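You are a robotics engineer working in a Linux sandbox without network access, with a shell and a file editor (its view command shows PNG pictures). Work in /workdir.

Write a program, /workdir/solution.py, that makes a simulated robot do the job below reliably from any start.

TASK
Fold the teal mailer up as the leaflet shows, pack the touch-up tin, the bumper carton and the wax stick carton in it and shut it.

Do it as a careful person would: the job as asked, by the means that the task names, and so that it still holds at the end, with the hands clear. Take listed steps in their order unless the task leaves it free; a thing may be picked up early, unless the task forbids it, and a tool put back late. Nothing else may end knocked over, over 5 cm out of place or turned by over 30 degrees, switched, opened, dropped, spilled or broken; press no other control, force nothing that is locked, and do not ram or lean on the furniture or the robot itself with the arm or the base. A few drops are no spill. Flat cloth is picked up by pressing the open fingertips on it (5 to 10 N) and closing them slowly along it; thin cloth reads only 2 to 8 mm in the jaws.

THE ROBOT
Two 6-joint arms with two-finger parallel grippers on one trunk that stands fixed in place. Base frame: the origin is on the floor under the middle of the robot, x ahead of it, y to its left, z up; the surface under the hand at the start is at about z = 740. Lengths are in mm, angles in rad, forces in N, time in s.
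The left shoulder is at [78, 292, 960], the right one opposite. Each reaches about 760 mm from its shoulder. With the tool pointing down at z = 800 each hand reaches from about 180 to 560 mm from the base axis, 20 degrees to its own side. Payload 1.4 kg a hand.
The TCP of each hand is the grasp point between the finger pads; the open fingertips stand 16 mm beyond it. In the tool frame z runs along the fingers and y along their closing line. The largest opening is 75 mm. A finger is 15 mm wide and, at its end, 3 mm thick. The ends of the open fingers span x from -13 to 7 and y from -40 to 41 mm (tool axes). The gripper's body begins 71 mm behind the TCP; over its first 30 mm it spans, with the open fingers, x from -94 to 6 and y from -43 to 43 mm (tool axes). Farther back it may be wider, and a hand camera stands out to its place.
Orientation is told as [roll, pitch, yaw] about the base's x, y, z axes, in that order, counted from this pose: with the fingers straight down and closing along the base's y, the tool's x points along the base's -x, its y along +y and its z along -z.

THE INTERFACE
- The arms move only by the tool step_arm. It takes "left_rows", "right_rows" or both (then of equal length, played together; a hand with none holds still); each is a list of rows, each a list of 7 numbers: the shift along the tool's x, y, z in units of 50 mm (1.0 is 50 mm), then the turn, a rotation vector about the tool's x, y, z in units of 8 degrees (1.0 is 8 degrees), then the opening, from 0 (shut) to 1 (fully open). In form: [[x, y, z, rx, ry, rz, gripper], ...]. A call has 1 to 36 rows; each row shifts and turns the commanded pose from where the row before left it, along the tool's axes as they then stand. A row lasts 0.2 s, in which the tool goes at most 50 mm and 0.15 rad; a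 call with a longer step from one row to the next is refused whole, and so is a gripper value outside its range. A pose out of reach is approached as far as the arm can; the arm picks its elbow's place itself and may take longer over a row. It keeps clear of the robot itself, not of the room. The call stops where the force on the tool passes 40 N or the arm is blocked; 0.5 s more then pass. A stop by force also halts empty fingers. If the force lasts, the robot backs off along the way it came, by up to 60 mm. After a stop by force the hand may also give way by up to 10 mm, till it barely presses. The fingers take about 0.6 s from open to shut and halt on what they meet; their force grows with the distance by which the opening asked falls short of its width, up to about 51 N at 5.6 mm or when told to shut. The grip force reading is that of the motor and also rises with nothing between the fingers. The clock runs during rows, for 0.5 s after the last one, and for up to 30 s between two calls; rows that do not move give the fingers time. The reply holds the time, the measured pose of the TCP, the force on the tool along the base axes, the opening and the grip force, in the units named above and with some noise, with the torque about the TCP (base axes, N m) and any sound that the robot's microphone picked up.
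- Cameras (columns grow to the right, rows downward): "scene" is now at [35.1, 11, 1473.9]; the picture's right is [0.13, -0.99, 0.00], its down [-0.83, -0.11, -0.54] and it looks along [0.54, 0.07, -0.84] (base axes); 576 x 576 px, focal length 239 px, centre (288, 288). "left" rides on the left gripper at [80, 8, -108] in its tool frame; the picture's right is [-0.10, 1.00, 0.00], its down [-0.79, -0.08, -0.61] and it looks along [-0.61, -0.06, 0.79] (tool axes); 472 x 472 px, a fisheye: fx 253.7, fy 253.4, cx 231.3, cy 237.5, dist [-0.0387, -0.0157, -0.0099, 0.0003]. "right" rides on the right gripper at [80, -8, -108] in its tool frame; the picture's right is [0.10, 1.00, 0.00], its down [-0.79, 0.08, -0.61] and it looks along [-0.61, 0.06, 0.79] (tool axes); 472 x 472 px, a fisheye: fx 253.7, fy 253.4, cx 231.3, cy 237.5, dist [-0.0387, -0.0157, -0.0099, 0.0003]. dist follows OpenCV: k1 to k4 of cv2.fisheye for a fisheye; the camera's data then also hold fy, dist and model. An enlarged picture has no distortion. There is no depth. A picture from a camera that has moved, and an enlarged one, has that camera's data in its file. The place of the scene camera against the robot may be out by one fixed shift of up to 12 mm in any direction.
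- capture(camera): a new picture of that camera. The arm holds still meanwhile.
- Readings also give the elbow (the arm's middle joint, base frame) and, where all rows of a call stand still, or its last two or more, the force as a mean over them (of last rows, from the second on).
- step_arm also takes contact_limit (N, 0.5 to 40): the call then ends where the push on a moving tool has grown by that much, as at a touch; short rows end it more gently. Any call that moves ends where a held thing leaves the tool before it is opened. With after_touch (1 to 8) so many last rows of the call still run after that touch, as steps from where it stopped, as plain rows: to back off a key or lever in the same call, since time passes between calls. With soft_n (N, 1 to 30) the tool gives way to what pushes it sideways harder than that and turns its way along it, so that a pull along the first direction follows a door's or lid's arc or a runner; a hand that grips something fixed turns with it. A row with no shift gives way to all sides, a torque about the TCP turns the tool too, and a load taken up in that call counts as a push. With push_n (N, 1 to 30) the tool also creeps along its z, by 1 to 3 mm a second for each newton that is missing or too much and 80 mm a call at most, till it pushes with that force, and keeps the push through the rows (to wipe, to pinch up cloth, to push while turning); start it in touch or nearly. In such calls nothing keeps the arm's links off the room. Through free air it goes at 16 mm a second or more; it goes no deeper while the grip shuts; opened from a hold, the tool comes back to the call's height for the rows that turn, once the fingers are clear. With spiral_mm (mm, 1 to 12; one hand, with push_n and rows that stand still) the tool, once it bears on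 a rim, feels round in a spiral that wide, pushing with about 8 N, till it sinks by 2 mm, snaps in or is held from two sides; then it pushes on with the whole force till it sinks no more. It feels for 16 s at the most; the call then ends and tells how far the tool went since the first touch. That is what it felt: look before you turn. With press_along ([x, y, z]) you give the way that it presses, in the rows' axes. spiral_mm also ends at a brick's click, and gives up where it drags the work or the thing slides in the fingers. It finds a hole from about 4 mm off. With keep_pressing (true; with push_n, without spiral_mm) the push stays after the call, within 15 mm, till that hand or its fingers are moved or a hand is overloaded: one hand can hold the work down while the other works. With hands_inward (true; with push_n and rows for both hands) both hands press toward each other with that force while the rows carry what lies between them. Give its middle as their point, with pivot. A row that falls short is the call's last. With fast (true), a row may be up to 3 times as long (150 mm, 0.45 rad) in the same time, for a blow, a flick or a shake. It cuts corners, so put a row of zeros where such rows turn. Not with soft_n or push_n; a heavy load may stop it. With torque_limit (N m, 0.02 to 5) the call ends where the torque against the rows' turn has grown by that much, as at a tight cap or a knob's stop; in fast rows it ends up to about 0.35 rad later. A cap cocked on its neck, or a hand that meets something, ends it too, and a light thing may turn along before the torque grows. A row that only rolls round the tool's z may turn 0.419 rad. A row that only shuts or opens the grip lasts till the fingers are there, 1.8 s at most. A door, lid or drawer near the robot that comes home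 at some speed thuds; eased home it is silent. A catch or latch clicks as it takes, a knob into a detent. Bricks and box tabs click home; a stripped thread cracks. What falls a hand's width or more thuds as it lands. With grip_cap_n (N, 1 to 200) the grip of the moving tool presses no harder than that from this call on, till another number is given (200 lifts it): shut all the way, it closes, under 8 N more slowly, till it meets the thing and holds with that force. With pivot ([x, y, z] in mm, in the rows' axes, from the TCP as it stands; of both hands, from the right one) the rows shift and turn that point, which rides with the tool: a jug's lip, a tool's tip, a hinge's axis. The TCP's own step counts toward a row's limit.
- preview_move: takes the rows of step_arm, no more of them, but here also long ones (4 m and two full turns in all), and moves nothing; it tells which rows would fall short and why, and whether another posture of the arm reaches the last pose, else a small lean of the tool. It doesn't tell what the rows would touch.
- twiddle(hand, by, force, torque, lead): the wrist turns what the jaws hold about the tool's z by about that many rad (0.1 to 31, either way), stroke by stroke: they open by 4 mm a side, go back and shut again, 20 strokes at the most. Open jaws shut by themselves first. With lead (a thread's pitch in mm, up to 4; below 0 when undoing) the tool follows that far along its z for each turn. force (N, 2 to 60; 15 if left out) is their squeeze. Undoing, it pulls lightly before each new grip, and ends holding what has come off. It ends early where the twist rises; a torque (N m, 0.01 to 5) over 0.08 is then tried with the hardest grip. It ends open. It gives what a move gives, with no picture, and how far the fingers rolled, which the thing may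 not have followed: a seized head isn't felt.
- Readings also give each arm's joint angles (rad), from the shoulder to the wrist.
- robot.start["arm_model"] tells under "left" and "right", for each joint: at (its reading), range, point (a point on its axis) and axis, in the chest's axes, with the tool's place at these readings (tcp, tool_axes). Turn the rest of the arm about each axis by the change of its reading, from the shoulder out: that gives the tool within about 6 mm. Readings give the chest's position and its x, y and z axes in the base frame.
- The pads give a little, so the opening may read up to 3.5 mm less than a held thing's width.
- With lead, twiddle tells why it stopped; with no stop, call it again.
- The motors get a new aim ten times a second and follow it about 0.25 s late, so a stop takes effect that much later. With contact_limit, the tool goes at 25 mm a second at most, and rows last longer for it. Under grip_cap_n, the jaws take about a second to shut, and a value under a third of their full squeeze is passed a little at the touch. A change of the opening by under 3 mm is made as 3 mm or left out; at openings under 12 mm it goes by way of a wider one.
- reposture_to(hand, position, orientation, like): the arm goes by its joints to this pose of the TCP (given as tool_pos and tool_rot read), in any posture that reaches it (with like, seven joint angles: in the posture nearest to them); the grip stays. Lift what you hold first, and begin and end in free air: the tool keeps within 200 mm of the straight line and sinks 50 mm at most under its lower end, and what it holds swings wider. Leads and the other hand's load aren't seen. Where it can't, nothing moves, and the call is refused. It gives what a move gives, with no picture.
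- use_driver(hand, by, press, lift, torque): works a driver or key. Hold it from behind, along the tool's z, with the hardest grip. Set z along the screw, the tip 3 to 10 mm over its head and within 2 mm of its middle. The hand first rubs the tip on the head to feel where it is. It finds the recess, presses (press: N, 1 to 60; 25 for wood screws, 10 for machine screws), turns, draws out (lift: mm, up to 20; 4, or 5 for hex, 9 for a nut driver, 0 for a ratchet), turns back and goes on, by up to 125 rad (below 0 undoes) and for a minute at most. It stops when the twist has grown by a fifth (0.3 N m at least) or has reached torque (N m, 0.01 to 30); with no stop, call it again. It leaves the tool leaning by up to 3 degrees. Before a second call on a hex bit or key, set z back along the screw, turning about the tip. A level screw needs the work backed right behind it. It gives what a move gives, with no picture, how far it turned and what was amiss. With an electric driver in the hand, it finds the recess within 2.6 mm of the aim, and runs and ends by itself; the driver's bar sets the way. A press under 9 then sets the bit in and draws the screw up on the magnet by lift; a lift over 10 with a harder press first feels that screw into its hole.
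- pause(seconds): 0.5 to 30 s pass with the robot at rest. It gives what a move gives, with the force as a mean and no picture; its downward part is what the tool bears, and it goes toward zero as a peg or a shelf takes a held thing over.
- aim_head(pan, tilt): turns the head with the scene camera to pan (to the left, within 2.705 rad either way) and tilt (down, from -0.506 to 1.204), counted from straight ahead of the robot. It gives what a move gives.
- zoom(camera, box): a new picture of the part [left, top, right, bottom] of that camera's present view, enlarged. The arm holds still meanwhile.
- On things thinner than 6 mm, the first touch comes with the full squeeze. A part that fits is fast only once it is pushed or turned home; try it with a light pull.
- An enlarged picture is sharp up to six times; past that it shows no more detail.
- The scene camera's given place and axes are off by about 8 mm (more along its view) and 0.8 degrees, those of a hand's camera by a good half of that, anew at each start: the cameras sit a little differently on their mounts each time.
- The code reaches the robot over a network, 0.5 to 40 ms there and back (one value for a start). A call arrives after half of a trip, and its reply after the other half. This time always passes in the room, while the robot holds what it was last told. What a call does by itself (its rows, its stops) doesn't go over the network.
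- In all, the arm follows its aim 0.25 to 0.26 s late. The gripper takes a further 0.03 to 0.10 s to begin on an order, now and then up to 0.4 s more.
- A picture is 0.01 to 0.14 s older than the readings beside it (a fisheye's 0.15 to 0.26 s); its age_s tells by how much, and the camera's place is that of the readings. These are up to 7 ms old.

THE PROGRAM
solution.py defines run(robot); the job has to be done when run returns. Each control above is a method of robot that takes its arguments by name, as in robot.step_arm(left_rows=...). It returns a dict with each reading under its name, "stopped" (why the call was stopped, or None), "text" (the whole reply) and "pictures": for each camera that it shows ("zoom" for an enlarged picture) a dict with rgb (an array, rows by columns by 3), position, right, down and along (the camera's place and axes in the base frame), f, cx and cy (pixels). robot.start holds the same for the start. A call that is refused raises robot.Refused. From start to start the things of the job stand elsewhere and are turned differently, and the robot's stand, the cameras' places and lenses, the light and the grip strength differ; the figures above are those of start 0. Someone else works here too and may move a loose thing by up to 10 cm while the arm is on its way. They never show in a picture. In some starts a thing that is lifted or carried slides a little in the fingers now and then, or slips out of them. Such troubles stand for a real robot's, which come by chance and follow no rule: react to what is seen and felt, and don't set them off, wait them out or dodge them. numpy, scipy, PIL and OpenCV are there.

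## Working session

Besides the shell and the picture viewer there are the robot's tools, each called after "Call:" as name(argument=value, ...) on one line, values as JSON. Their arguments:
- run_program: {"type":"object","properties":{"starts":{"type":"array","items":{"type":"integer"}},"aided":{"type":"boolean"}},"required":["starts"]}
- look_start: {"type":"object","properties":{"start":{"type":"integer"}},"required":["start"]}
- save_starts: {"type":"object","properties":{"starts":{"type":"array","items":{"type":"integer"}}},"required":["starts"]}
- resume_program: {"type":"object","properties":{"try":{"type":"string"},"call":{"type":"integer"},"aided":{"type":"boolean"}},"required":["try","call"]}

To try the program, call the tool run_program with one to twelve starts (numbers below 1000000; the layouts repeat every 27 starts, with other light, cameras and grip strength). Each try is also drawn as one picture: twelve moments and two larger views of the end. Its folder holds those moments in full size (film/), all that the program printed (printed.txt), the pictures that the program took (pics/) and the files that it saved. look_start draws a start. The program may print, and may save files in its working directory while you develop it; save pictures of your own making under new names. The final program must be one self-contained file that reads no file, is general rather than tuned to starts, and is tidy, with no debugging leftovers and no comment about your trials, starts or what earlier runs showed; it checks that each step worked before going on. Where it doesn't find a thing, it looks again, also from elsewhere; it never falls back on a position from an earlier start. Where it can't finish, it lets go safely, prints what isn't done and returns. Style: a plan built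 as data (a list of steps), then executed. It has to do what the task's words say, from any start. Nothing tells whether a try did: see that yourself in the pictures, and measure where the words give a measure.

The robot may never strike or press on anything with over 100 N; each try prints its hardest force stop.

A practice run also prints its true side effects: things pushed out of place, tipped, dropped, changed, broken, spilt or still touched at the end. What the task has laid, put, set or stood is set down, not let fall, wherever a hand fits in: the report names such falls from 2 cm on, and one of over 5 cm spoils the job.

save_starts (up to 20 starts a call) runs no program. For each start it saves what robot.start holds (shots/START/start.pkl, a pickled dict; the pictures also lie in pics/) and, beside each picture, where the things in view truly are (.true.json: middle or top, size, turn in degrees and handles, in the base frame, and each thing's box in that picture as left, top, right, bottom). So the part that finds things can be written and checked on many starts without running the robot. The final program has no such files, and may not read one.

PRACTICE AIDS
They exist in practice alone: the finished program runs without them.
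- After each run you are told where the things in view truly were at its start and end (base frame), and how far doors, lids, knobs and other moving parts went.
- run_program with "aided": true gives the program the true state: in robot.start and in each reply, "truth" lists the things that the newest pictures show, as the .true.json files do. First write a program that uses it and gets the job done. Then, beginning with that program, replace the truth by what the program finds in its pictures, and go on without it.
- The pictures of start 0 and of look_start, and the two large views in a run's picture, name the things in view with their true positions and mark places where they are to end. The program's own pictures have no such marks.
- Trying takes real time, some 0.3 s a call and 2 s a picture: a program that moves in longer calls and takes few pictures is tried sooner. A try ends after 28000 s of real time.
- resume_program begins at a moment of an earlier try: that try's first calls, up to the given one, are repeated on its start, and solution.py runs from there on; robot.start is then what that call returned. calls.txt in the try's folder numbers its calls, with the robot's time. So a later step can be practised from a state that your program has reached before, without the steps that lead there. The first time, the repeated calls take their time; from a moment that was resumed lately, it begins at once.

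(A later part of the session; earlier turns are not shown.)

```bash
cd /workdir && cat src/5_folding.py
```

```text
# ---- Holding the mailer ----

READY = Way((230, -30, 190), aim(300, 30, 180))
ASIDE = Way((430, 210, 210), aim(270, 10, 60))  # over the desk, out of the head camera's way


class Anchor:
    """A hand that presses the mailer onto the table. Spreading its fingers props the walls up from inside."""

    def __init__(self, hand, at, R, gap, force=22, approach=90, spread=None, height=0):
        self.hand, self.at, self.R, self.gap = hand, vec(*at, height), R, gap
        self.force, self.approach, self.spread = force, approach, spread
        self.roll = 0

    def over(self, height, back=0, **more):
        R = rotation(np.cross(self.R[:, 1], (0, 0, self.roll * DEG))) @ self.R
        return Way(self.at + (0, 0, height) - back * R[:, 2], R, **more)

    def pressing(self, share=1, against=(0, 0, 0)):
        return self.over(2, force=(.4 * against[0], -.4 * against[1], -self.force * share))

    def take(self, bot):
        self.roll = 0
        bot.go(self.hand, self.over(0, self.approach, gap=self.gap), settle=2)
        bot.look(self.hand)
        bot.go(self.hand, self.over(0, 25), settle=2)
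        bot.observe(self.hand, bot.view(self.hand), moved=1)
        bot.go(self.hand, self.over(3, 6, step=8), settle=0, trim=2 * (self.at[2] > 0))
        if self.spread:
            bot.go(self.hand, self.over(8, gap=self.spread, step=2), settle=2, trim=1)
            bot.angles.update({wall: min(bot.angles[wall], 85) for wall in ('front', 'back')})
        bot.go(self.hand, self.over(2, step=3), *[self.pressing(t * t) for t in sweep(.2, 1, 8)])
        if self.gap >= 50:
            self.level(bot)

    def level(self, bot):
        """Rolls the hand until both fingers bear alike; round a single one the mailer would turn."""
        arm = bot.arms[self.hand]
        first = arm.off_centre()
        for _ in range(7):
            if abs(first) < 8 or first * arm.off_centre() < 0:
                break
            self.roll += .45 * np.sign(first)
            bot.go(self.hand, self.pressing(), settle=2)

    def release(self, bot):
        bot.go(self.hand, *[self.pressing(t * t) for t in np.linspace(.8, .2, 5)], self.over(6),
               self.over(10, gap=self.gap, step=2), self.over(0, self.approach))


def tuck_way(bot, gap, back=0, down=0, step=25, **creases):
    """The fingers round the tuck flap."""
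    X = fold({**bot.angles, **creases})['tuck']
    y, z = X[:3, 2], -X[:3, :3] @ (*cos_sin(50), 0)
    return Way(apply(X, (50, 251, 0)) - back * z, np.c_[np.cross(y, z), y, z], gap, (0, 0, -down),
               creases=creases, step=step)


class LidHold:
    """A hand that takes the upright tuck flap between its fingers and bears down on it."""

    def __init__(self, hand):
        self.hand = hand

    def take(self, bot):
        bot.go(self.hand, Way((150, -70, 170), aim(325, 28, 150), 50), settle=2)
        bot.look(self.hand, {'lid': 3, 'tuck': 3}, moved=3)
        bot.go(self.hand, tuck_way(bot, 50, 120), tuck_way(bot, 50), tuck_way(bot, 14), trim=3)
        bot.go(self.hand, tuck_way(bot, 0), settle=4)
        if bot.arms[self.hand].gap < .5:
            raise Trouble('the tuck flap is not between the fingers')
        bot.go(self.hand, tuck_way(bot, 0, down=3), tuck_way(bot, 0, down=6))

    def release(self, bot):
        bot.go(self.hand, tuck_way(bot, 0), tuck_way(bot, 20), tuck_way(bot, 40), tuck_way(bot, 40, 110))


def change_hold(bot, hold):
    """Ends the present hold, brings both hands to their sides of the mailer and takes the new hold."""
    if bot.hold:
        bot.go(OTHER[bot.hold.hand], READY, settle=0)
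        bot.hold.release(bot)
    if bot.site is not None and at_site(bot):
        bot.go('both', READY, settle=0)
    bot.hold = hold
    if hold:
        hold.take(bot)


def braced(bot, hand, *ways, **how):
    """Moves a hand while the one that holds the mailer down, if any, pushes back against it."""
    holding = {bot.hold.hand: [bot.hold.pressing(against=way.force) for way in ways]} if bot.hold else {}
    bot.move({hand: ways, **holding}, **how)


def firmly(bot, hand, ways, extra=(0, 0, 0), most=(5, 5, 5)):
    """Goes through waypoints one by one, leaning harder on whatever holds the hand back; gives that extra force."""
    for way in ways:
        way.force = way.force + extra
        braced(bot, hand, way, settle=0)
        if norm(bot.miss(hand)) > 20:
            raise Trouble('the card does not give way')
        extra = np.clip(extra - .15 * bot.miss(hand), -vec(*most), most)
    return extra


# ---- Raising the walls ----

EDGES = {'wing': (152.5, 186, 0), 'inner': (247.5, -5, 0)}


def edge_height(bot, hand, panel):
    return apply(bot.shape(hand, panel), EDGES[panel])[2] - HALF_CARD


def lift_edge(bot, hand, panel, goal, top, tilt=0):
    """Bends a flat wing or inner wall up to the angle `top`, and further, until its edge rests `goal` over the table.

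    The inner face of an open finger bears on the edge and keeps pushing along the panel while it swings up.
    """
    edge, loose = vec(*EDGES[panel]), {panel: 12}
    radius = edge[0] - (92.4 if panel == 'wing' else 177.2)
    bending = 1.05 * np.ptp(CORNERS[f'right {panel}'][:, 1]) / radius  # the force at which the crease gives
    moved = 2

    def way(angle, beyond=0, above=0, push=0, bend=0, down=0, deep=0, **more):
        c, s = cos_sin(angle)
        along, across = vec(c, 0, s), vec(-s, 0, c)
        at = edge + (-radius, 0, above - 1 + min(angle / 5, 2)) + (radius + beyond) * along
        R = aim(270, 8 + deep, 180) @ turn('y', -np.interp(angle, (10, 40), (0, tilt)))
        gap = np.interp(angle, (20, 60), (OPEN, 55))
        return Way(at, R, gap, bend * across - push * along - (0, 0, down), (3, -gap / 2, 16 - deep), **more)

    bot.go(hand, way(0, 9, 90))
    for _ in range(6):
        bot.go(hand, way(0, 12, 19 + edge_height(bot, hand, panel)), settle=2)
        bot.look(hand, loose if panel == 'wing' else {**loose, 'outer': 3, 'top': 3}, moved)
        height, moved = edge_height(bot, hand, panel), 2
        if height > goal:
            bot.go(hand, way(0, 20, 100))
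            return
        now = max(math.asin(height / radius) / DEG, 0)
        down, deep = (4, 0) if now < 3 else (0, min(height, 9))
        push = 8 if deep < 5 else 5
        bot.go(hand, way(now, 7, 8, deep=deep, step=7), way(now, 7, down=down / 2, deep=deep, step=3),
               way(now, 7, down=down, deep=deep), trim=0 if down else 2)
        braced(bot, hand, *[way(now, 7 - 7 * t, 0, (push + .75 * down) * t, 0, down, deep) for t in sweep(0, 1, 8)])
        braced(bot, hand, way(now, 0, 0, push + down / 2, 0, down / 2, deep), way(now, 0, 0, push, 0, down / 4, deep),
               settle=0)
        for low, high in itertools.pairwise(np.linspace(now, top, math.ceil((top - now) / 24) + 1)):
            braced(bot, hand, *[way(a, 0, 0, push, bending * min((a - now) / 15, 1), 0, deep, step=4,
                                    creases={panel: a}) for a in sweep(low, high, 4)], settle=0)
            if bot.miss(hand)[::2] @ cos_sin(high) < -18:  # the finger has slipped over the edge
                moved = 5
                break
        else:
            bot.wait(2)
            top += 4
        braced(bot, hand, way(high, 0, 0, 4, bending, deep=deep), way(high, deep=deep),
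               way(high, 10 + deep, deep=deep, step=8),
               way(high / 2, 14 + deep, deep=deep, creases={panel: max(now, (high - 12) / 2)}))
    raise Trouble('the edge would not come up')


def wing_way(back, out=24, below=0, gap=0, force=0, base=0, wing=33, **more):
    """The fingers round the lid's raised wing; `base` is how far the base stands up from the front crease."""
    give, crease = min(back / 3, 5), vec(0, -56.4, HALF_CARD)
    X = pose(turn('x', base), crease) @ pose(p=-crease)
    X = X @ fold({'back': back - give, 'lid': give, 'right wing': wing})['right wing']
    y, z = X[:3, 2], -X[:3, :3] @ (*cos_sin(np.interp(back + base, (0, 30, 100), (-15, 5, 45))), 0)
    return Way(apply(X, (92.4 + out, 186, -HALF_CARD - below)), np.c_[np.cross(y, z), y, z], gap, y * force,
               (3, -max(gap, 3) / 2, 16), **more)


def take_wing(bot, hand):
    """Slips a finger under the raised wing and pinches it lightly."""
    back = bot.angles['back']
    bot.go(hand, wing_way(back, 110, 0, 40, wing=45), wing_way(back, 85, 14, 40), settle=2)
    bot.look(hand, {'wing': 8, 'back': 6} if back > 5 else {'wing': 8})
    back = bot.angles['back'] + bot.angles['lid']
    room, droop = min(back / 3, 10), 60 * math.sin(max(33 - bot.angle(hand, 'wing'), 0) * DEG)
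    bot.go(hand, wing_way(back, 68, 8 + room + droop, 40, step=8), trim=2)
    bot.go(hand, wing_way(back, 40, 6 + room, 40, step=6),
           *[wing_way(back, 24, 3 + room * t, gap, step=4) for t, gap in ((1, 40), (.6, 26), (.1, 12))])
    bot.go(hand, wing_way(back), settle=6, grip_cap_n=12)
    if bot.arms[hand].gap < 1:
        raise Trouble('the wing is not between the fingers')


def leave_wing(bot, hand, back, base=0):
    bot.go(hand, wing_way(back, 24, 6, 20, base=base), wing_way(back, 24, 12, 36, base=base), settle=2, grip_cap_n=200)
    bot.go(hand, wing_way(back, 100, 14, 40, base=base, creases={'wing': 32}), settle=2)


def raise_back(bot, hand, top=104):
    """Swings the lid and the back wall up by a wing of the lid."""
    take_wing(bot, hand)
    bot.go(hand, *[wing_way(a, force=2, step=10, creases={'back': a, 'wing': 33})
                   for a in sweep(bot.angles['back'], top, 15)])
    bot.wait(3)
    bot.go(hand, *[wing_way(a, creases={'back': a}) for a in sweep(top, .47 * top, 5)])
    leave_wing(bot, hand, .47 * top)
    bot.look(hand, {'back': 10, 'lid': 6, 'wing': 8})


def raise_front(bot, hand, top=60):
    """Swings the rest of the blank up round the front wall, which is held flat; laid down again, that stands up."""
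    take_wing(bot, hand)
    back, rest = bot.angles['back'], .4 * top
    for low, high in ((0, 25), (25, top)):
        bot.go(hand, *[wing_way(back - min(a / 3, 6), force=1.5, base=a, step=10) for a in sweep(low, high, 6)])
    bot.wait(4)
    bot.go(hand, *[wing_way(back + 4, base=a) for a in sweep(top, rest, 3)])
    leave_wing(bot, hand, back + 4, rest)
    bot.hold.release(bot)
    bot.hold, bot.angles['front'] = None, rest
    bot.look(OTHER[hand], {'front': 10, 'back': 6}, moved=6)


def back_way(angle, clear=0, u=78, **more):
    """A shut finger behind the lid, when the back wall has this angle."""
    radius, (c, s), off = np.interp(angle, (0, 40, 120, 150), (128, 120, 120, 105)), cos_sin(angle), clear + 5
    yaw = np.interp(angle, (0, 15, 50, 90, 150), (-22, -18, -5, 5, 0))
    at = u, 56.5 + radius * c + off * s, max(5, radius * s - off * c)
    return Way(at, turn('z', yaw) @ aim(270, 56, 180), 0, **more)


def press_wall(bot, hand, wall, u, R):
    """Presses a wall that lies folded over the base down hard, so that its crease sets at a right angle."""
    sign = 1 if wall == 'back' else -1

    def way(angle, force):
        c, s = cos_sin(angle)
        at = u, sign * (56.4 + 57 * c + 4.5 * s), 57 * s - 4.5 * c
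        return Way(at, R, 0, (0, -sign * min(.6 * force, 4), -force))

    def reached():
        _, v, z = bot.where(hand)
        return math.atan2(z - HALF_CARD - 3, sign * v - 56.4) / DEG

    bot.go(hand, *map(way, np.linspace(141, 150, 12), np.linspace(3, 23, 12)), settle=10)
    for force in (25.5, 26.5, 28, 30):
        bot.go(hand, way(152, force), settle=12)
        if reached() > 165:
            break
    bot.wait(3)
    bot.angles.update({f'{h} {wall} ear': np.interp(reached(), (145, 154, 166), (0, -15, -41)) for h in HANDS})
    bot.go(hand, *[way(152, force * t) for t in (.8, .6, .4, .2)], way(145, 0))


def crease_back(bot, hand):
    """A shut finger bends the back wall over by the lid, then slides down onto the wall and presses it."""
    def way(angle, radius, u, R, force=0):
        c, s = cos_sin(angle)
        return Way((u, 56.5 + radius * c + 5 * s, radius * s - 5 * c), R, 0, (0, -s * force, c * force),
                   creases={'back': angle}, step=12)

    over = ((114, 115, 78, aim(295, 45, 195)), (131, 100, 62, aim(305, 30, 215)),
            (139, 80, 48, aim(310, 18, 208)), (142, 60, 40, aim(310, 14, 205)))
    bot.go(hand, back_way(bot.angles['back'], 15, 200), back_way(bot.angles['back'], 15, 170), settle=2)
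    bot.look(hand, {'back': 8})
    now = bot.angles['back']
    bot.go(hand, back_way(now, 15))
    bot.go(hand, *[back_way(a, creases={'back': a}) for a in sweep(now, 100, 5)])
    for angle, radius, u, R in over:
        bot.go(hand, way(angle, radius, u, R, 2 * (radius > 90)), settle=0)
    press_wall(bot, hand, 'back', u, R)
    bot.go(hand, *[way(angle - 5, *rest) for angle, *rest in over[::-1]], back_way(100, creases={'back': 96}),
           back_way(84), back_way(84, 0, 180), settle=2)
    bot.look(hand, {'back': 10, 'lid': 6, 'left back ear': 12, 'right back ear': 12})


def push_wing(bot, hand, out, goal):
    """Pushes on a wing of the lid from in front, `out` from its crease, until the creases have the angles `goal`."""
    def way(share, clear=0, aside=0, **more):
        creases = {name: now[name] + (angle - now[name]) * share for name, angle in goal.items()}
        at = apply(bot.shape(hand, 'wing', **creases), (92.4 + out, 186, HALF_CARD + 4 + clear))
        return Way(at + (aside, 0, 0), aim(350, 48, 112), 0, creases=creases, **more)

    now = {name: bot.angle(hand, name) for name in goal}
    bot.go(hand, way(0, 25, 70), way(0, 22), settle=2)
    bot.look(hand, {'back': 4, 'lid': 3, 'wing': 6})
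    now = {name: bot.angle(hand, name) for name in goal}
    bot.go(hand, way(0, 4), *[way(t, step=8) for t in sweep(0, 1, 4)], settle=5)
    bot.go(hand, way(.5, step=10), way(0, 15), settle=2)
    bot.angles.update(sided(hand, way(.7).creases))
    bot.look(hand, {'back': 8, 'lid': 5, 'wing': 12})


def flatten_wing(bot, hand):
    """Pushes a wing that stands forward back, out of the way of the rising side wall."""
    if (angle := bot.angle(hand, 'wing')) > 8:
        if not bot.latched:  # or the back wall would give way instead
            change_hold(bot, LidHold(OTHER[hand]))
        push_wing(bot, hand, 45, {'wing': -23 - angle / 2, 'lid': -6})


def crease_front(bot, hand, u=-48):
    """A shut finger takes the raised front wall by its edge, near the holding hand, bends it over and presses it."""
    def way(angle, clear=0, force=0, **more):
        (c, s), (cos, sin), off = cos_sin(angle), cos_sin(max(angle, 90)), clear + 4.5
        R = aim(350, np.interp(angle, (60, 140), (14, 25)), np.interp(angle, (60, 140), (150, 133)))
        at = u, -56.4 - 69 * c + 12 * cos - off * sin, max(69 * s - 12 * sin - off * cos, 4)
        return Way(at, R, 0, (0, force * s, force * c), **more)

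    first = way(bot.angles['front'], 8)
    bot.go(hand, first.moved((0, 0, 90)), first.moved((0, 0, 30)), settle=2)
    bot.look(hand, {'front': 8})
    now = bot.angles['front']
    bot.go(hand, way(now, 8, step=8), way(now))
    for goal in (90, 115, 140):
        if (now := bot.angles['front']) < goal:
            braced(bot, hand, *[way(a, force=3, step=10, creases={'front': a}) for a in sweep(now, goal, 6)], settle=0)
        if norm(bot.miss(hand)) > 9:  # the push has turned the mailer
            bot.wait(.5)
            bot.observe(hand, bot.view(hand), {'front': 8}, moved=8)
    press_wall(bot, hand, 'front', u, way(140).R)
    braced(bot, hand, *[way(a, creases={'front': max(a, 96)}) for a in sweep(145, 82, 5)])
    bot.go(hand, way(82, 5).moved((0, 0, 60)), settle=2)
    bot.look(hand, {'front': 8, 'left front ear': 12, 'right front ear': 12})


def straighten(bot, hand, wall):
    """Pushes the front or the back wall upright from outside; any further, and it would bar the inner wall's way."""
    def way(angle, clear=0, away=0, force=0, **more):
        if wall == 'back':
            return back_way(angle, clear, 78 + .9 * away, force=(0, -force, 0), **more)
        R, at = aim(270, 56, 180), vec(90, -77.5 - 69 * cos_sin(angle)[0] - clear, 49)
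        return Way(at - away * R[:, 2], R, 0, (0, force, 0), **more)

    near, top = (100, 88) if wall == 'back' else (60, 87)
    bot.go(hand, way(bot.angles[wall], 14, 150), way(bot.angles[wall], 14, near), settle=2)
    bot.look(hand, {wall: 6})
    for _ in range(3):
        now = bot.angles[wall]
        if now > 86.5:
            break
        bot.go(hand, way(now, 24, .8 * near, step=8), way(now, 24, step=15), way(now, 3, step=6))
        firmly(bot, hand, [way(a, force=1, creases={wall: min(a, 88)}) for a in (*sweep(now, top, 3), top)])
        bot.go(hand, way(top), way(80, 10, step=6), way(80, 10, near), settle=2)
        bot.look(hand, {wall: 6})
        top += 88.5 - bot.angles[wall]
    bot.go(hand, way(80, 10, 150))


# ---- Ears, wings and side walls ----

Flap = namedtuple('Flap', 'crease v radii aims clear top force pushes_from loose')
LOW_AIMS = ((275, 58, 178), (270, 58, 172), (270, 58, 165), (275, 58, 170))
HIGH_AIMS = ((280, 58, 180), (272, 58, 148), (270, 56, 110), (270, 54, 100))
FLAPS = {'front ear': Flap(100, -78.4, (44, 33, 42), LOW_AIMS, 12, 155, 1.2, 100, {'front': 4}),
         'back ear': Flap(100, 85.4, (44, 33, 42), HIGH_AIMS, 12, 155, 1.2, 100, {'back': 4}),
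         'wing': Flap(92.4, 186, (46, 38, 46), HIGH_AIMS, 14, 160, 2, 15, {'lid': 3})}


def fold_flap(bot, hand, name):
    """A shut finger sweeps an ear or a wing round its crease, far enough that it springs back to a right angle."""
    flap = FLAPS[name]

    def way(angle, clear=0, back=0, force=0, **more):
        X = bot.shape(hand, name, **{name: angle})
        R = aim(*[np.interp(angle, (0, 45, 90, 150), values) for values in zip(*flap.aims)])
        off = HALF_CARD + 4 + clear + np.interp(angle, (-45, 0), (8, 0))
        at = apply(X, (flap.crease + np.interp(angle, (0, 90, 140), flap.radii), flap.v, -off))
        return Way(at - back * R[:, 2], R, 0, X[:3, 2] * force, **more)

    now = bot.angle(hand, name)
    bot.go(hand, way(now, flap.clear, 130), way(now, flap.clear, 55), settle=2)
    bot.look(hand, {name: 6, **flap.loose})
    now, rest = bot.angle(hand, name), .575 * flap.top
    bot.go(hand, way(now, 12, step=12))
    stops = [now] + [a for a in (min(now + 50, 50), 95) if a > now + 5] + [flap.top]
    for low, high in itertools.pairwise(stops):
        bot.go(hand, *[way(a, force=flap.force * (a > flap.pushes_from), step=8, creases={name: a})
                       for a in sweep(low, high, 5)])
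    bot.wait(3)
    bot.go(hand, *[way(a, step=10, creases={name: max(a, rest)}) for a in sweep(flap.top, rest - 10, 5)],
           way(rest - 10, 6, 40), way(rest - 10, 6, 70), settle=2)
    bot.look(hand, {name: 10, **flap.loose})


def turn_side(bot, hand, v):
    """Raises a side wall; one finger then holds it up while the other turns the inner wall over the ears."""
    def creases(outer, bend):
        top = np.interp(bend, (40, 55, 125, 140), (8, 15, 80, 88))
        return {'outer': outer, 'top': top, 'inner': bend - top}

    def point(outer, bend, along, off=0):
        return apply(bot.shape(hand, 'inner', **creases(outer, bend)), (179.2 + along, v, -HALF_CARD - off))

    def way(at, lean=57, gap=0, inward=0, down=0, **more):
        return Way(at, turn('y', lean) @ aim(270, 30, 90), gap, (-inward, 0, -down), (2, gap / 2, 16), **more)

    def rising(outer, along, gap, bend=40):
        inward, up = 2.5 * cos_sin(65 - outer)
        return way(point(outer, bend, along, 1), 57, gap, inward, -up, step=8, creases=creases(outer, bend))

    def turning(bend, along):
        at = point(90, bend, along)
        span = at - (104.8, v, min(np.interp(bend, (55, 125), (60, 54)), at[2]))  # from the finger on the outer wall
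        inward, down = (np.interp(bend, (55, 90, 125, 150, 180), x) for x in ((6.5, 4.5, 2.5, 1, 0), (3, 7, 6.5, 4, 2)))
        return way(at, math.atan2(span[2], -span[0]) / DEG, norm(span) + np.interp(bend, (115, 137), (4, 0)),
                   inward, down, step=8, creases=creases(90, bend))

    def embracing(outer):
        at = apply(bot.shape(hand, 'outer', outer=outer), (157, v, -HALF_CARD))
        return way(at + turn('y', 57) @ (-OPEN, 0, 0), 57, OPEN, 2, step=8, creases={'outer': outer})

    outer, bend = bot.angle(hand, 'outer'), bot.angle(hand, 'top') + bot.angle(hand, 'inner')
    rises = [rising(*x) for x in ((8, 12, 0), (20, 12, 0), (35, 12, 0), (50, 12, 0), (63, 12, 6), (74, 12, 16),
                                  (83, 12, 26, 48)) if x[0] > min(outer, 60) - 10]
    turns = [turning(*x) for x in ((55, 12), (70, 12), (81, 13), (92, 14), (103, 15), (114, 16), (125, 17), (135, 22),
                                   (139, 33), (140, 45), (141, 48), (153, 48), (163, 48)) if x[0] > min(bend, 125) - 10]
    if outer < 15:  # under the raised edge
        u, _, z = apply(bot.shape(hand, 'inner'), EDGES['inner'])
        bot.go(hand, way((290, v, 90)), way((max(u, 230) + 12, v, 24), step=15), settle=2)
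        bot.go(hand, way((max(u, 230) + 12, v, 7.5), step=4), trim=3)
        bot.go(hand, way((max(u - z / 2, 200), v, 8), step=5), way(point(0, 50, 30, 1), step=5),
               way(point(0, 50, 12, 1), step=5))
    else:  # up to a wall that has sprung half open
        if bend > 80:
            rises = [embracing(angle) for angle in np.linspace(outer - 8, 88, 5)]
        bot.go(hand, rises[0].moved((70, 0, 70)), rises[0].moved((45, 0, 0)), rises[0].moved((0, 0, 0), 6))
    firmly(bot, hand, turns, firmly(bot, hand, rises))


def roll_side(bot, hand, v=-8):
    """Rolls a side wall over the ears, pinches its two layers and wipes down them until both tabs have clicked."""
    def way(z, gap, down=0, u=100, **more):
        return Way((u, v, z), aim(270, 30, 90), gap, (0, 0, -down), **more)

    if bot.angle(hand, 'outer') > 80 and bot.angle(hand, 'top') + bot.angle(hand, 'inner') > 150:
        bot.go(hand, way(110, 50).moved((0, -40, 0)), way(75, 50, u=92), way(28, 50, u=92, step=8))
    else:
        bot.clicks = 0
        turn_side(bot, hand, v)
    bot.go(hand, way(28, 20, u=98, step=3), way(30, 0), settle=8, grip_cap_n=28)
    for grip in (8, 11, 14):
        bot.go(hand, way(30, 14, step=3), settle=3, grip_cap_n=200)
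        bot.go(hand, way(30, 0), settle=8, grip_cap_n=grip)
        for z, down in ((26, 5), (22, 10), (19, 14), (18, 17)):
            bot.go(hand, way(z, 0, down, step=2), settle=4)
            if bot.clicks > 1 or bot.where(hand)[2] < 17:
                break
        z = bot.where(hand)[2]
        bot.go(hand, *[way(z, 0, down * t) for t in (.75, .5, .25, 0)], settle=2)
        bot.go(hand, way(z, 16), settle=3)
        if bot.clicks > 1:
            bot.latched.add(hand)
            bot.angles.update(bot.fast())
            break
    bot.go(hand, way(28, 24, u=99), settle=2, grip_cap_n=200)
    bot.go(hand, way(100, 24, u=99).moved((0, -40, 0)), settle=2)


# ---- Shutting the lid ----

def straddle_way(bot, lid, tuck, clear=0, force=(0, 0, 0), lean=36):
    """The open fingers astride the corner between lid and tuck flap; the deeper they sit, the more the flap bends."""
    X, gap = fold({**bot.angles, 'lid': lid, 'tuck': tuck})['tuck'], np.interp(tuck, (90, 112), (57, 48)) + clear
    R = turn('x', np.clip(lid - 15, -6, 34)) @ aim(0, np.interp(lid, (10, 55), (lean, 30)), 180)
    return Way(apply(X, (0, 283, -HALF_CARD - clear)), R, gap, force, (2, -np.sign(R[1, 1]) * gap / 2, 16),
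               {'lid': lid, 'tuck': tuck}, 6)


def lid_way(bot, lid, tilt=5, gap=70, force=0, clear=0):
    """The rear one of the open fingers on the lid."""
    X, R = fold({**bot.angles, 'lid': lid})['lid'], turn('x', tilt) @ aim(0, 28, 180)
    tip = 2, np.sign(R[1, 1]) * gap / 2, 16
    return Way(apply(X, (0, 195, -HALF_CARD - clear)), R, gap, X[:3, 2] * force, tip, {'lid': lid}, 5)


def tucked_in(bot):
    """Whether the tuck flap's end lies behind the front wall."""
    _, v, z = apply(fold(bot.angles)['tuck'], (0, 298, 0))
    return v > -62 and z < 64


def over_box(bot, hand):
    return bot.where(hand)[0] < 60


def look_at_lid(bot, hand):
    """Looks at the lid and the tuck flap from the side, wherever they have sprung to."""
    bot.go(hand, Way((175, -45, 150), aim(340, 45, 170), 50), settle=2)
    bot.angles = rescan([bot.view(hand)], bot.mailer, bot.angles, ['lid'])
    if bot.angles['lid'] < 60:  # nothing holds the flap
        bot.angles['tuck'] = np.clip(bot.angles['tuck'], 58 * (bot.angles['lid'] > 25), 58)
    bot.look(hand, {'lid': 6, 'tuck': 10}, moved=5)


def straddle(bot, hand):
    """Comes down astride the bent tuck flap and bears on it."""
    over = straddle_way(bot, bot.angles['lid'], bot.angles['tuck'], 8, lean=46)
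    bot.go(hand, over.moved((150, 0, 45)), over.moved((0, 0, 32)), settle=2)
    bot.look(hand, {'lid': 5, 'tuck': 5}, enough=.4)  # the lid shows only edge on
    lid, tuck = bot.angles['lid'], bot.angles['tuck']
    bot.go(hand, straddle_way(bot, lid, tuck, 8), straddle_way(bot, lid, tuck, 3), trim=2)
    bot.go(hand, straddle_way(bot, lid, tuck, force=turn('x', lid) @ (0, 0, -4)), settle=2, grip_cap_n=12)
    bot.go(hand, straddle_way(bot, lid, tuck + 4, force=turn('x', lid) @ (0, 1.5, -5)), settle=2)


def bend_tuck(bot, hand):
    """The hand that holds the tuck flap bends it and hands it to the other."""
    lid = max(bot.angles['lid'], 0) + 2
    for tuck in sweep(bot.angles['tuck'], np.clip(90 - lid, 66, 82), 4):
        way = tuck_way(bot, 0, down=5, step=8, lid=max(min(lid, 5), lid - 4), tuck=tuck)
        way.force[1] = .5
        bot.go(hand, way)
        if norm(bot.miss(hand)) > 22:
            raise Trouble('the tuck flap does not bend')
    straddle(bot, OTHER[hand])
    bot.go(hand, tuck_way(bot, 0), tuck_way(bot, 28), settle=3)
    out = tuck_way(bot, 28, 42, step=10)
    bot.go(hand, out, Way(out.at + (80, 0, 12), blend(pose(out.R), pose(READY.R), .22)[:3, :3], step=12), READY)
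    bot.hold = None


def tuck_in(bot, hand, clearing=113):
    """Bends the tuck flap until it clears the front wall, and swings the lid down, with a look after each stage."""
    def way(lid, tuck, propping=False):
        wedged = 0 if propping else np.clip((tuck - 90) / 20, 0, 1)
        _, push, up = turn('x', lid) @ (0, 1.5 - 3 * wedged, 1.5 * wedged - 4)
        spared = max(push, 0) * (wedged > .75)  # or the box would slide
        return straddle_way(bot, lid, tuck, force=(0, push - spared, up - spared / 2))

    if not over_box(bot, hand):  # a lid that has sprung half open passes the push on to the box
        change_hold(bot, Anchor(OTHER[hand], (97, -8), aim(0, 52, 180), 60, force=18, height=72))
        straddle(bot, hand)
    aimed, extra = clearing - 3, (0, 0, 0)
    for stage in range(18):
        seen = bot.observe(hand, bot.view(hand), {'lid': 5, 'tuck': 5}, moved=3, enough=.25)
        lid, tuck = bot.angles['lid'], bot.angles['tuck']
        if seen and tucked_in(bot):
            break
        if not seen or tuck < np.interp(lid, (55, 62), (55, 95)):
            raise Trouble('the tuck flap has slipped from the fingers')
        if stage and tuck > 95 and lid < 56:
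            aimed = max(aimed + np.interp(tuck - clearing, (-8, 0, 6), (3, 0, -3)), clearing - 5)
        if tuck < np.interp(lid, (25, 40), (100, clearing - 5)) and lid < 56:
            goal = min(aimed, tuck + 28)
            path = zip(sweep(lid, min(lid + 3, 44), 5), [*sweep(tuck, goal, 4), goal], [lid > 30] * 5)
        else:
            path = [(angle, aimed) for angle in sweep(lid, lid + np.clip(64 - lid, 4, 15), 4)]
        extra = firmly(bot, hand, [way(*each) for each in path], extra, most=(1, 1, 5))
    else:
        raise Trouble('the tuck flap would not go in')
    bot.go(hand, lid_way(bot, 66, 28, 54, 5), lid_way(bot, 70, 15, 70, 5), settle=2, grip_cap_n=200)
    bot.angles['tuck'] = 106
    if bot.hold:
        bot.hold.release(bot)
        bot.hold = None


def press_home(bot, hand):
    """A finger presses the lid shut; then both hands leave the box, to see that it stays so."""
    now = bot.angles['lid']
    if not over_box(bot, hand):
        over = lid_way(bot, now, clear=50)
        bot.go(hand, over.moved((120, 0, 20)), over.moved((0, 0, 0)), lid_way(bot, now, clear=5))
    for lid, force in ((max(now, 76), 5), (max(now, 84), 5), (90, 6), (92, 7)):
        bot.go(hand, lid_way(bot, lid, force=force), settle=3)
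    bot.wait(3)
    bot.go(hand, lid_way(bot, 90, force=4), *[lid_way(bot, 90, clear=x) for x in (0, 10, 60)], settle=3)
    bot.angles['tuck'] = 88
    change_hold(bot, None)
    bot.wait(8)
    look_at_lid(bot, hand)
```

```bash
cd /workdir && ls; ls -d tries/138* runs/138* 2>/dev/null; cat stp.sh lid.sh sum.sh
```

```text
balls.npy
base.py
bot.py
card.py
clr.py
coll.pkl
dev.py
ed.py
find.py
geo.py
go.sh
last.sh
lid.sh
mont.py
mount.py
near.py
old
pics
plan.py
runs
shots
sol.py
solution.py
src
start0
steps.py
stp.sh
sum.sh
tc.py
things.py
tops.sh
track.py
runs/138_start100
runs/138_start101
runs/138_start102
runs/138_start103
runs/138_start104
runs/138_start105
runs/138_start106
runs/138_start95
runs/138_start96
runs/138_start97
runs/138_start98
runs/138_start99
#!/bin/bash
# usage: stp.sh RUNPREFIX step [step...] : the log of these steps
r=$1; shift
for d in /workdir/runs/$r*; do echo "### $(basename $d)"; for s in "$@"; do awk -v s=$s '/^==/{on=($2==s)} on' $d/log.txt | grep -v -e SAVED  | sed -E "s,(bum|tou|wax)\[[^ ]* ${KEEP:+XX},,g" | cut -c1-190; done; done
#!/bin/bash
# lid.sh RUN...: (lid/tuck, box x) at each look of tuck_in
python3 - "$@" <<'P'
import sys,re,glob
for r in sys.argv[1:]:
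  for d in sorted(glob.glob(f'/workdir/runs/{r}*')):
    A={}; o=[]
    for l in open(d+'/log.txt'):
        if l.startswith('[') and ' see ' not in l:
            for k,v in re.findall(r' (lid|tuck|lw|rw)=(-?\d+)',l): A[k]=v
            if m:=re.search(r' m\[(\d+),(-?\d+)\]',l): A['x']=m[1]
        if "tuck the flap in" in l: o.append(f"w{A.get('lw')},{A.get('rw')}")
        if m:=re.search(r'see r tuck_in\S* \d+ ([\d.]+)',l): o.append(f"{A.get('lid')}/{A.get('tuck')}@{A.get('x')}"+(f"({m[1]})" if float(m[1])<.45 else ''))
        if re.match(r'TROUBLE 2[6789]',l): o.append('TROUBLE')
        if l.startswith('FINAL'): o.append(l[6:8]+'@'+A.get('x',''))
    print(d.split('/')[-1],*o)
P
#!/bin/bash
# usage: sum.sh RUN [tail]
for d in /workdir/runs/$1*; do echo "### $(basename $d): $(grep -E '^(==|!!|TROU|FINAL|CRASH)' $d/log.txt | grep -v -e 'held thing left' -e 'heard:click' | awk '/^==/{last=$2;next}{printf "[%s] %s; ",last,substr($0,1,130)}END{print "last:",last}')"; [ "${2:-0}" != 0 ] && tail -$2 $d/log.txt | cut -c1-200; done; true
```

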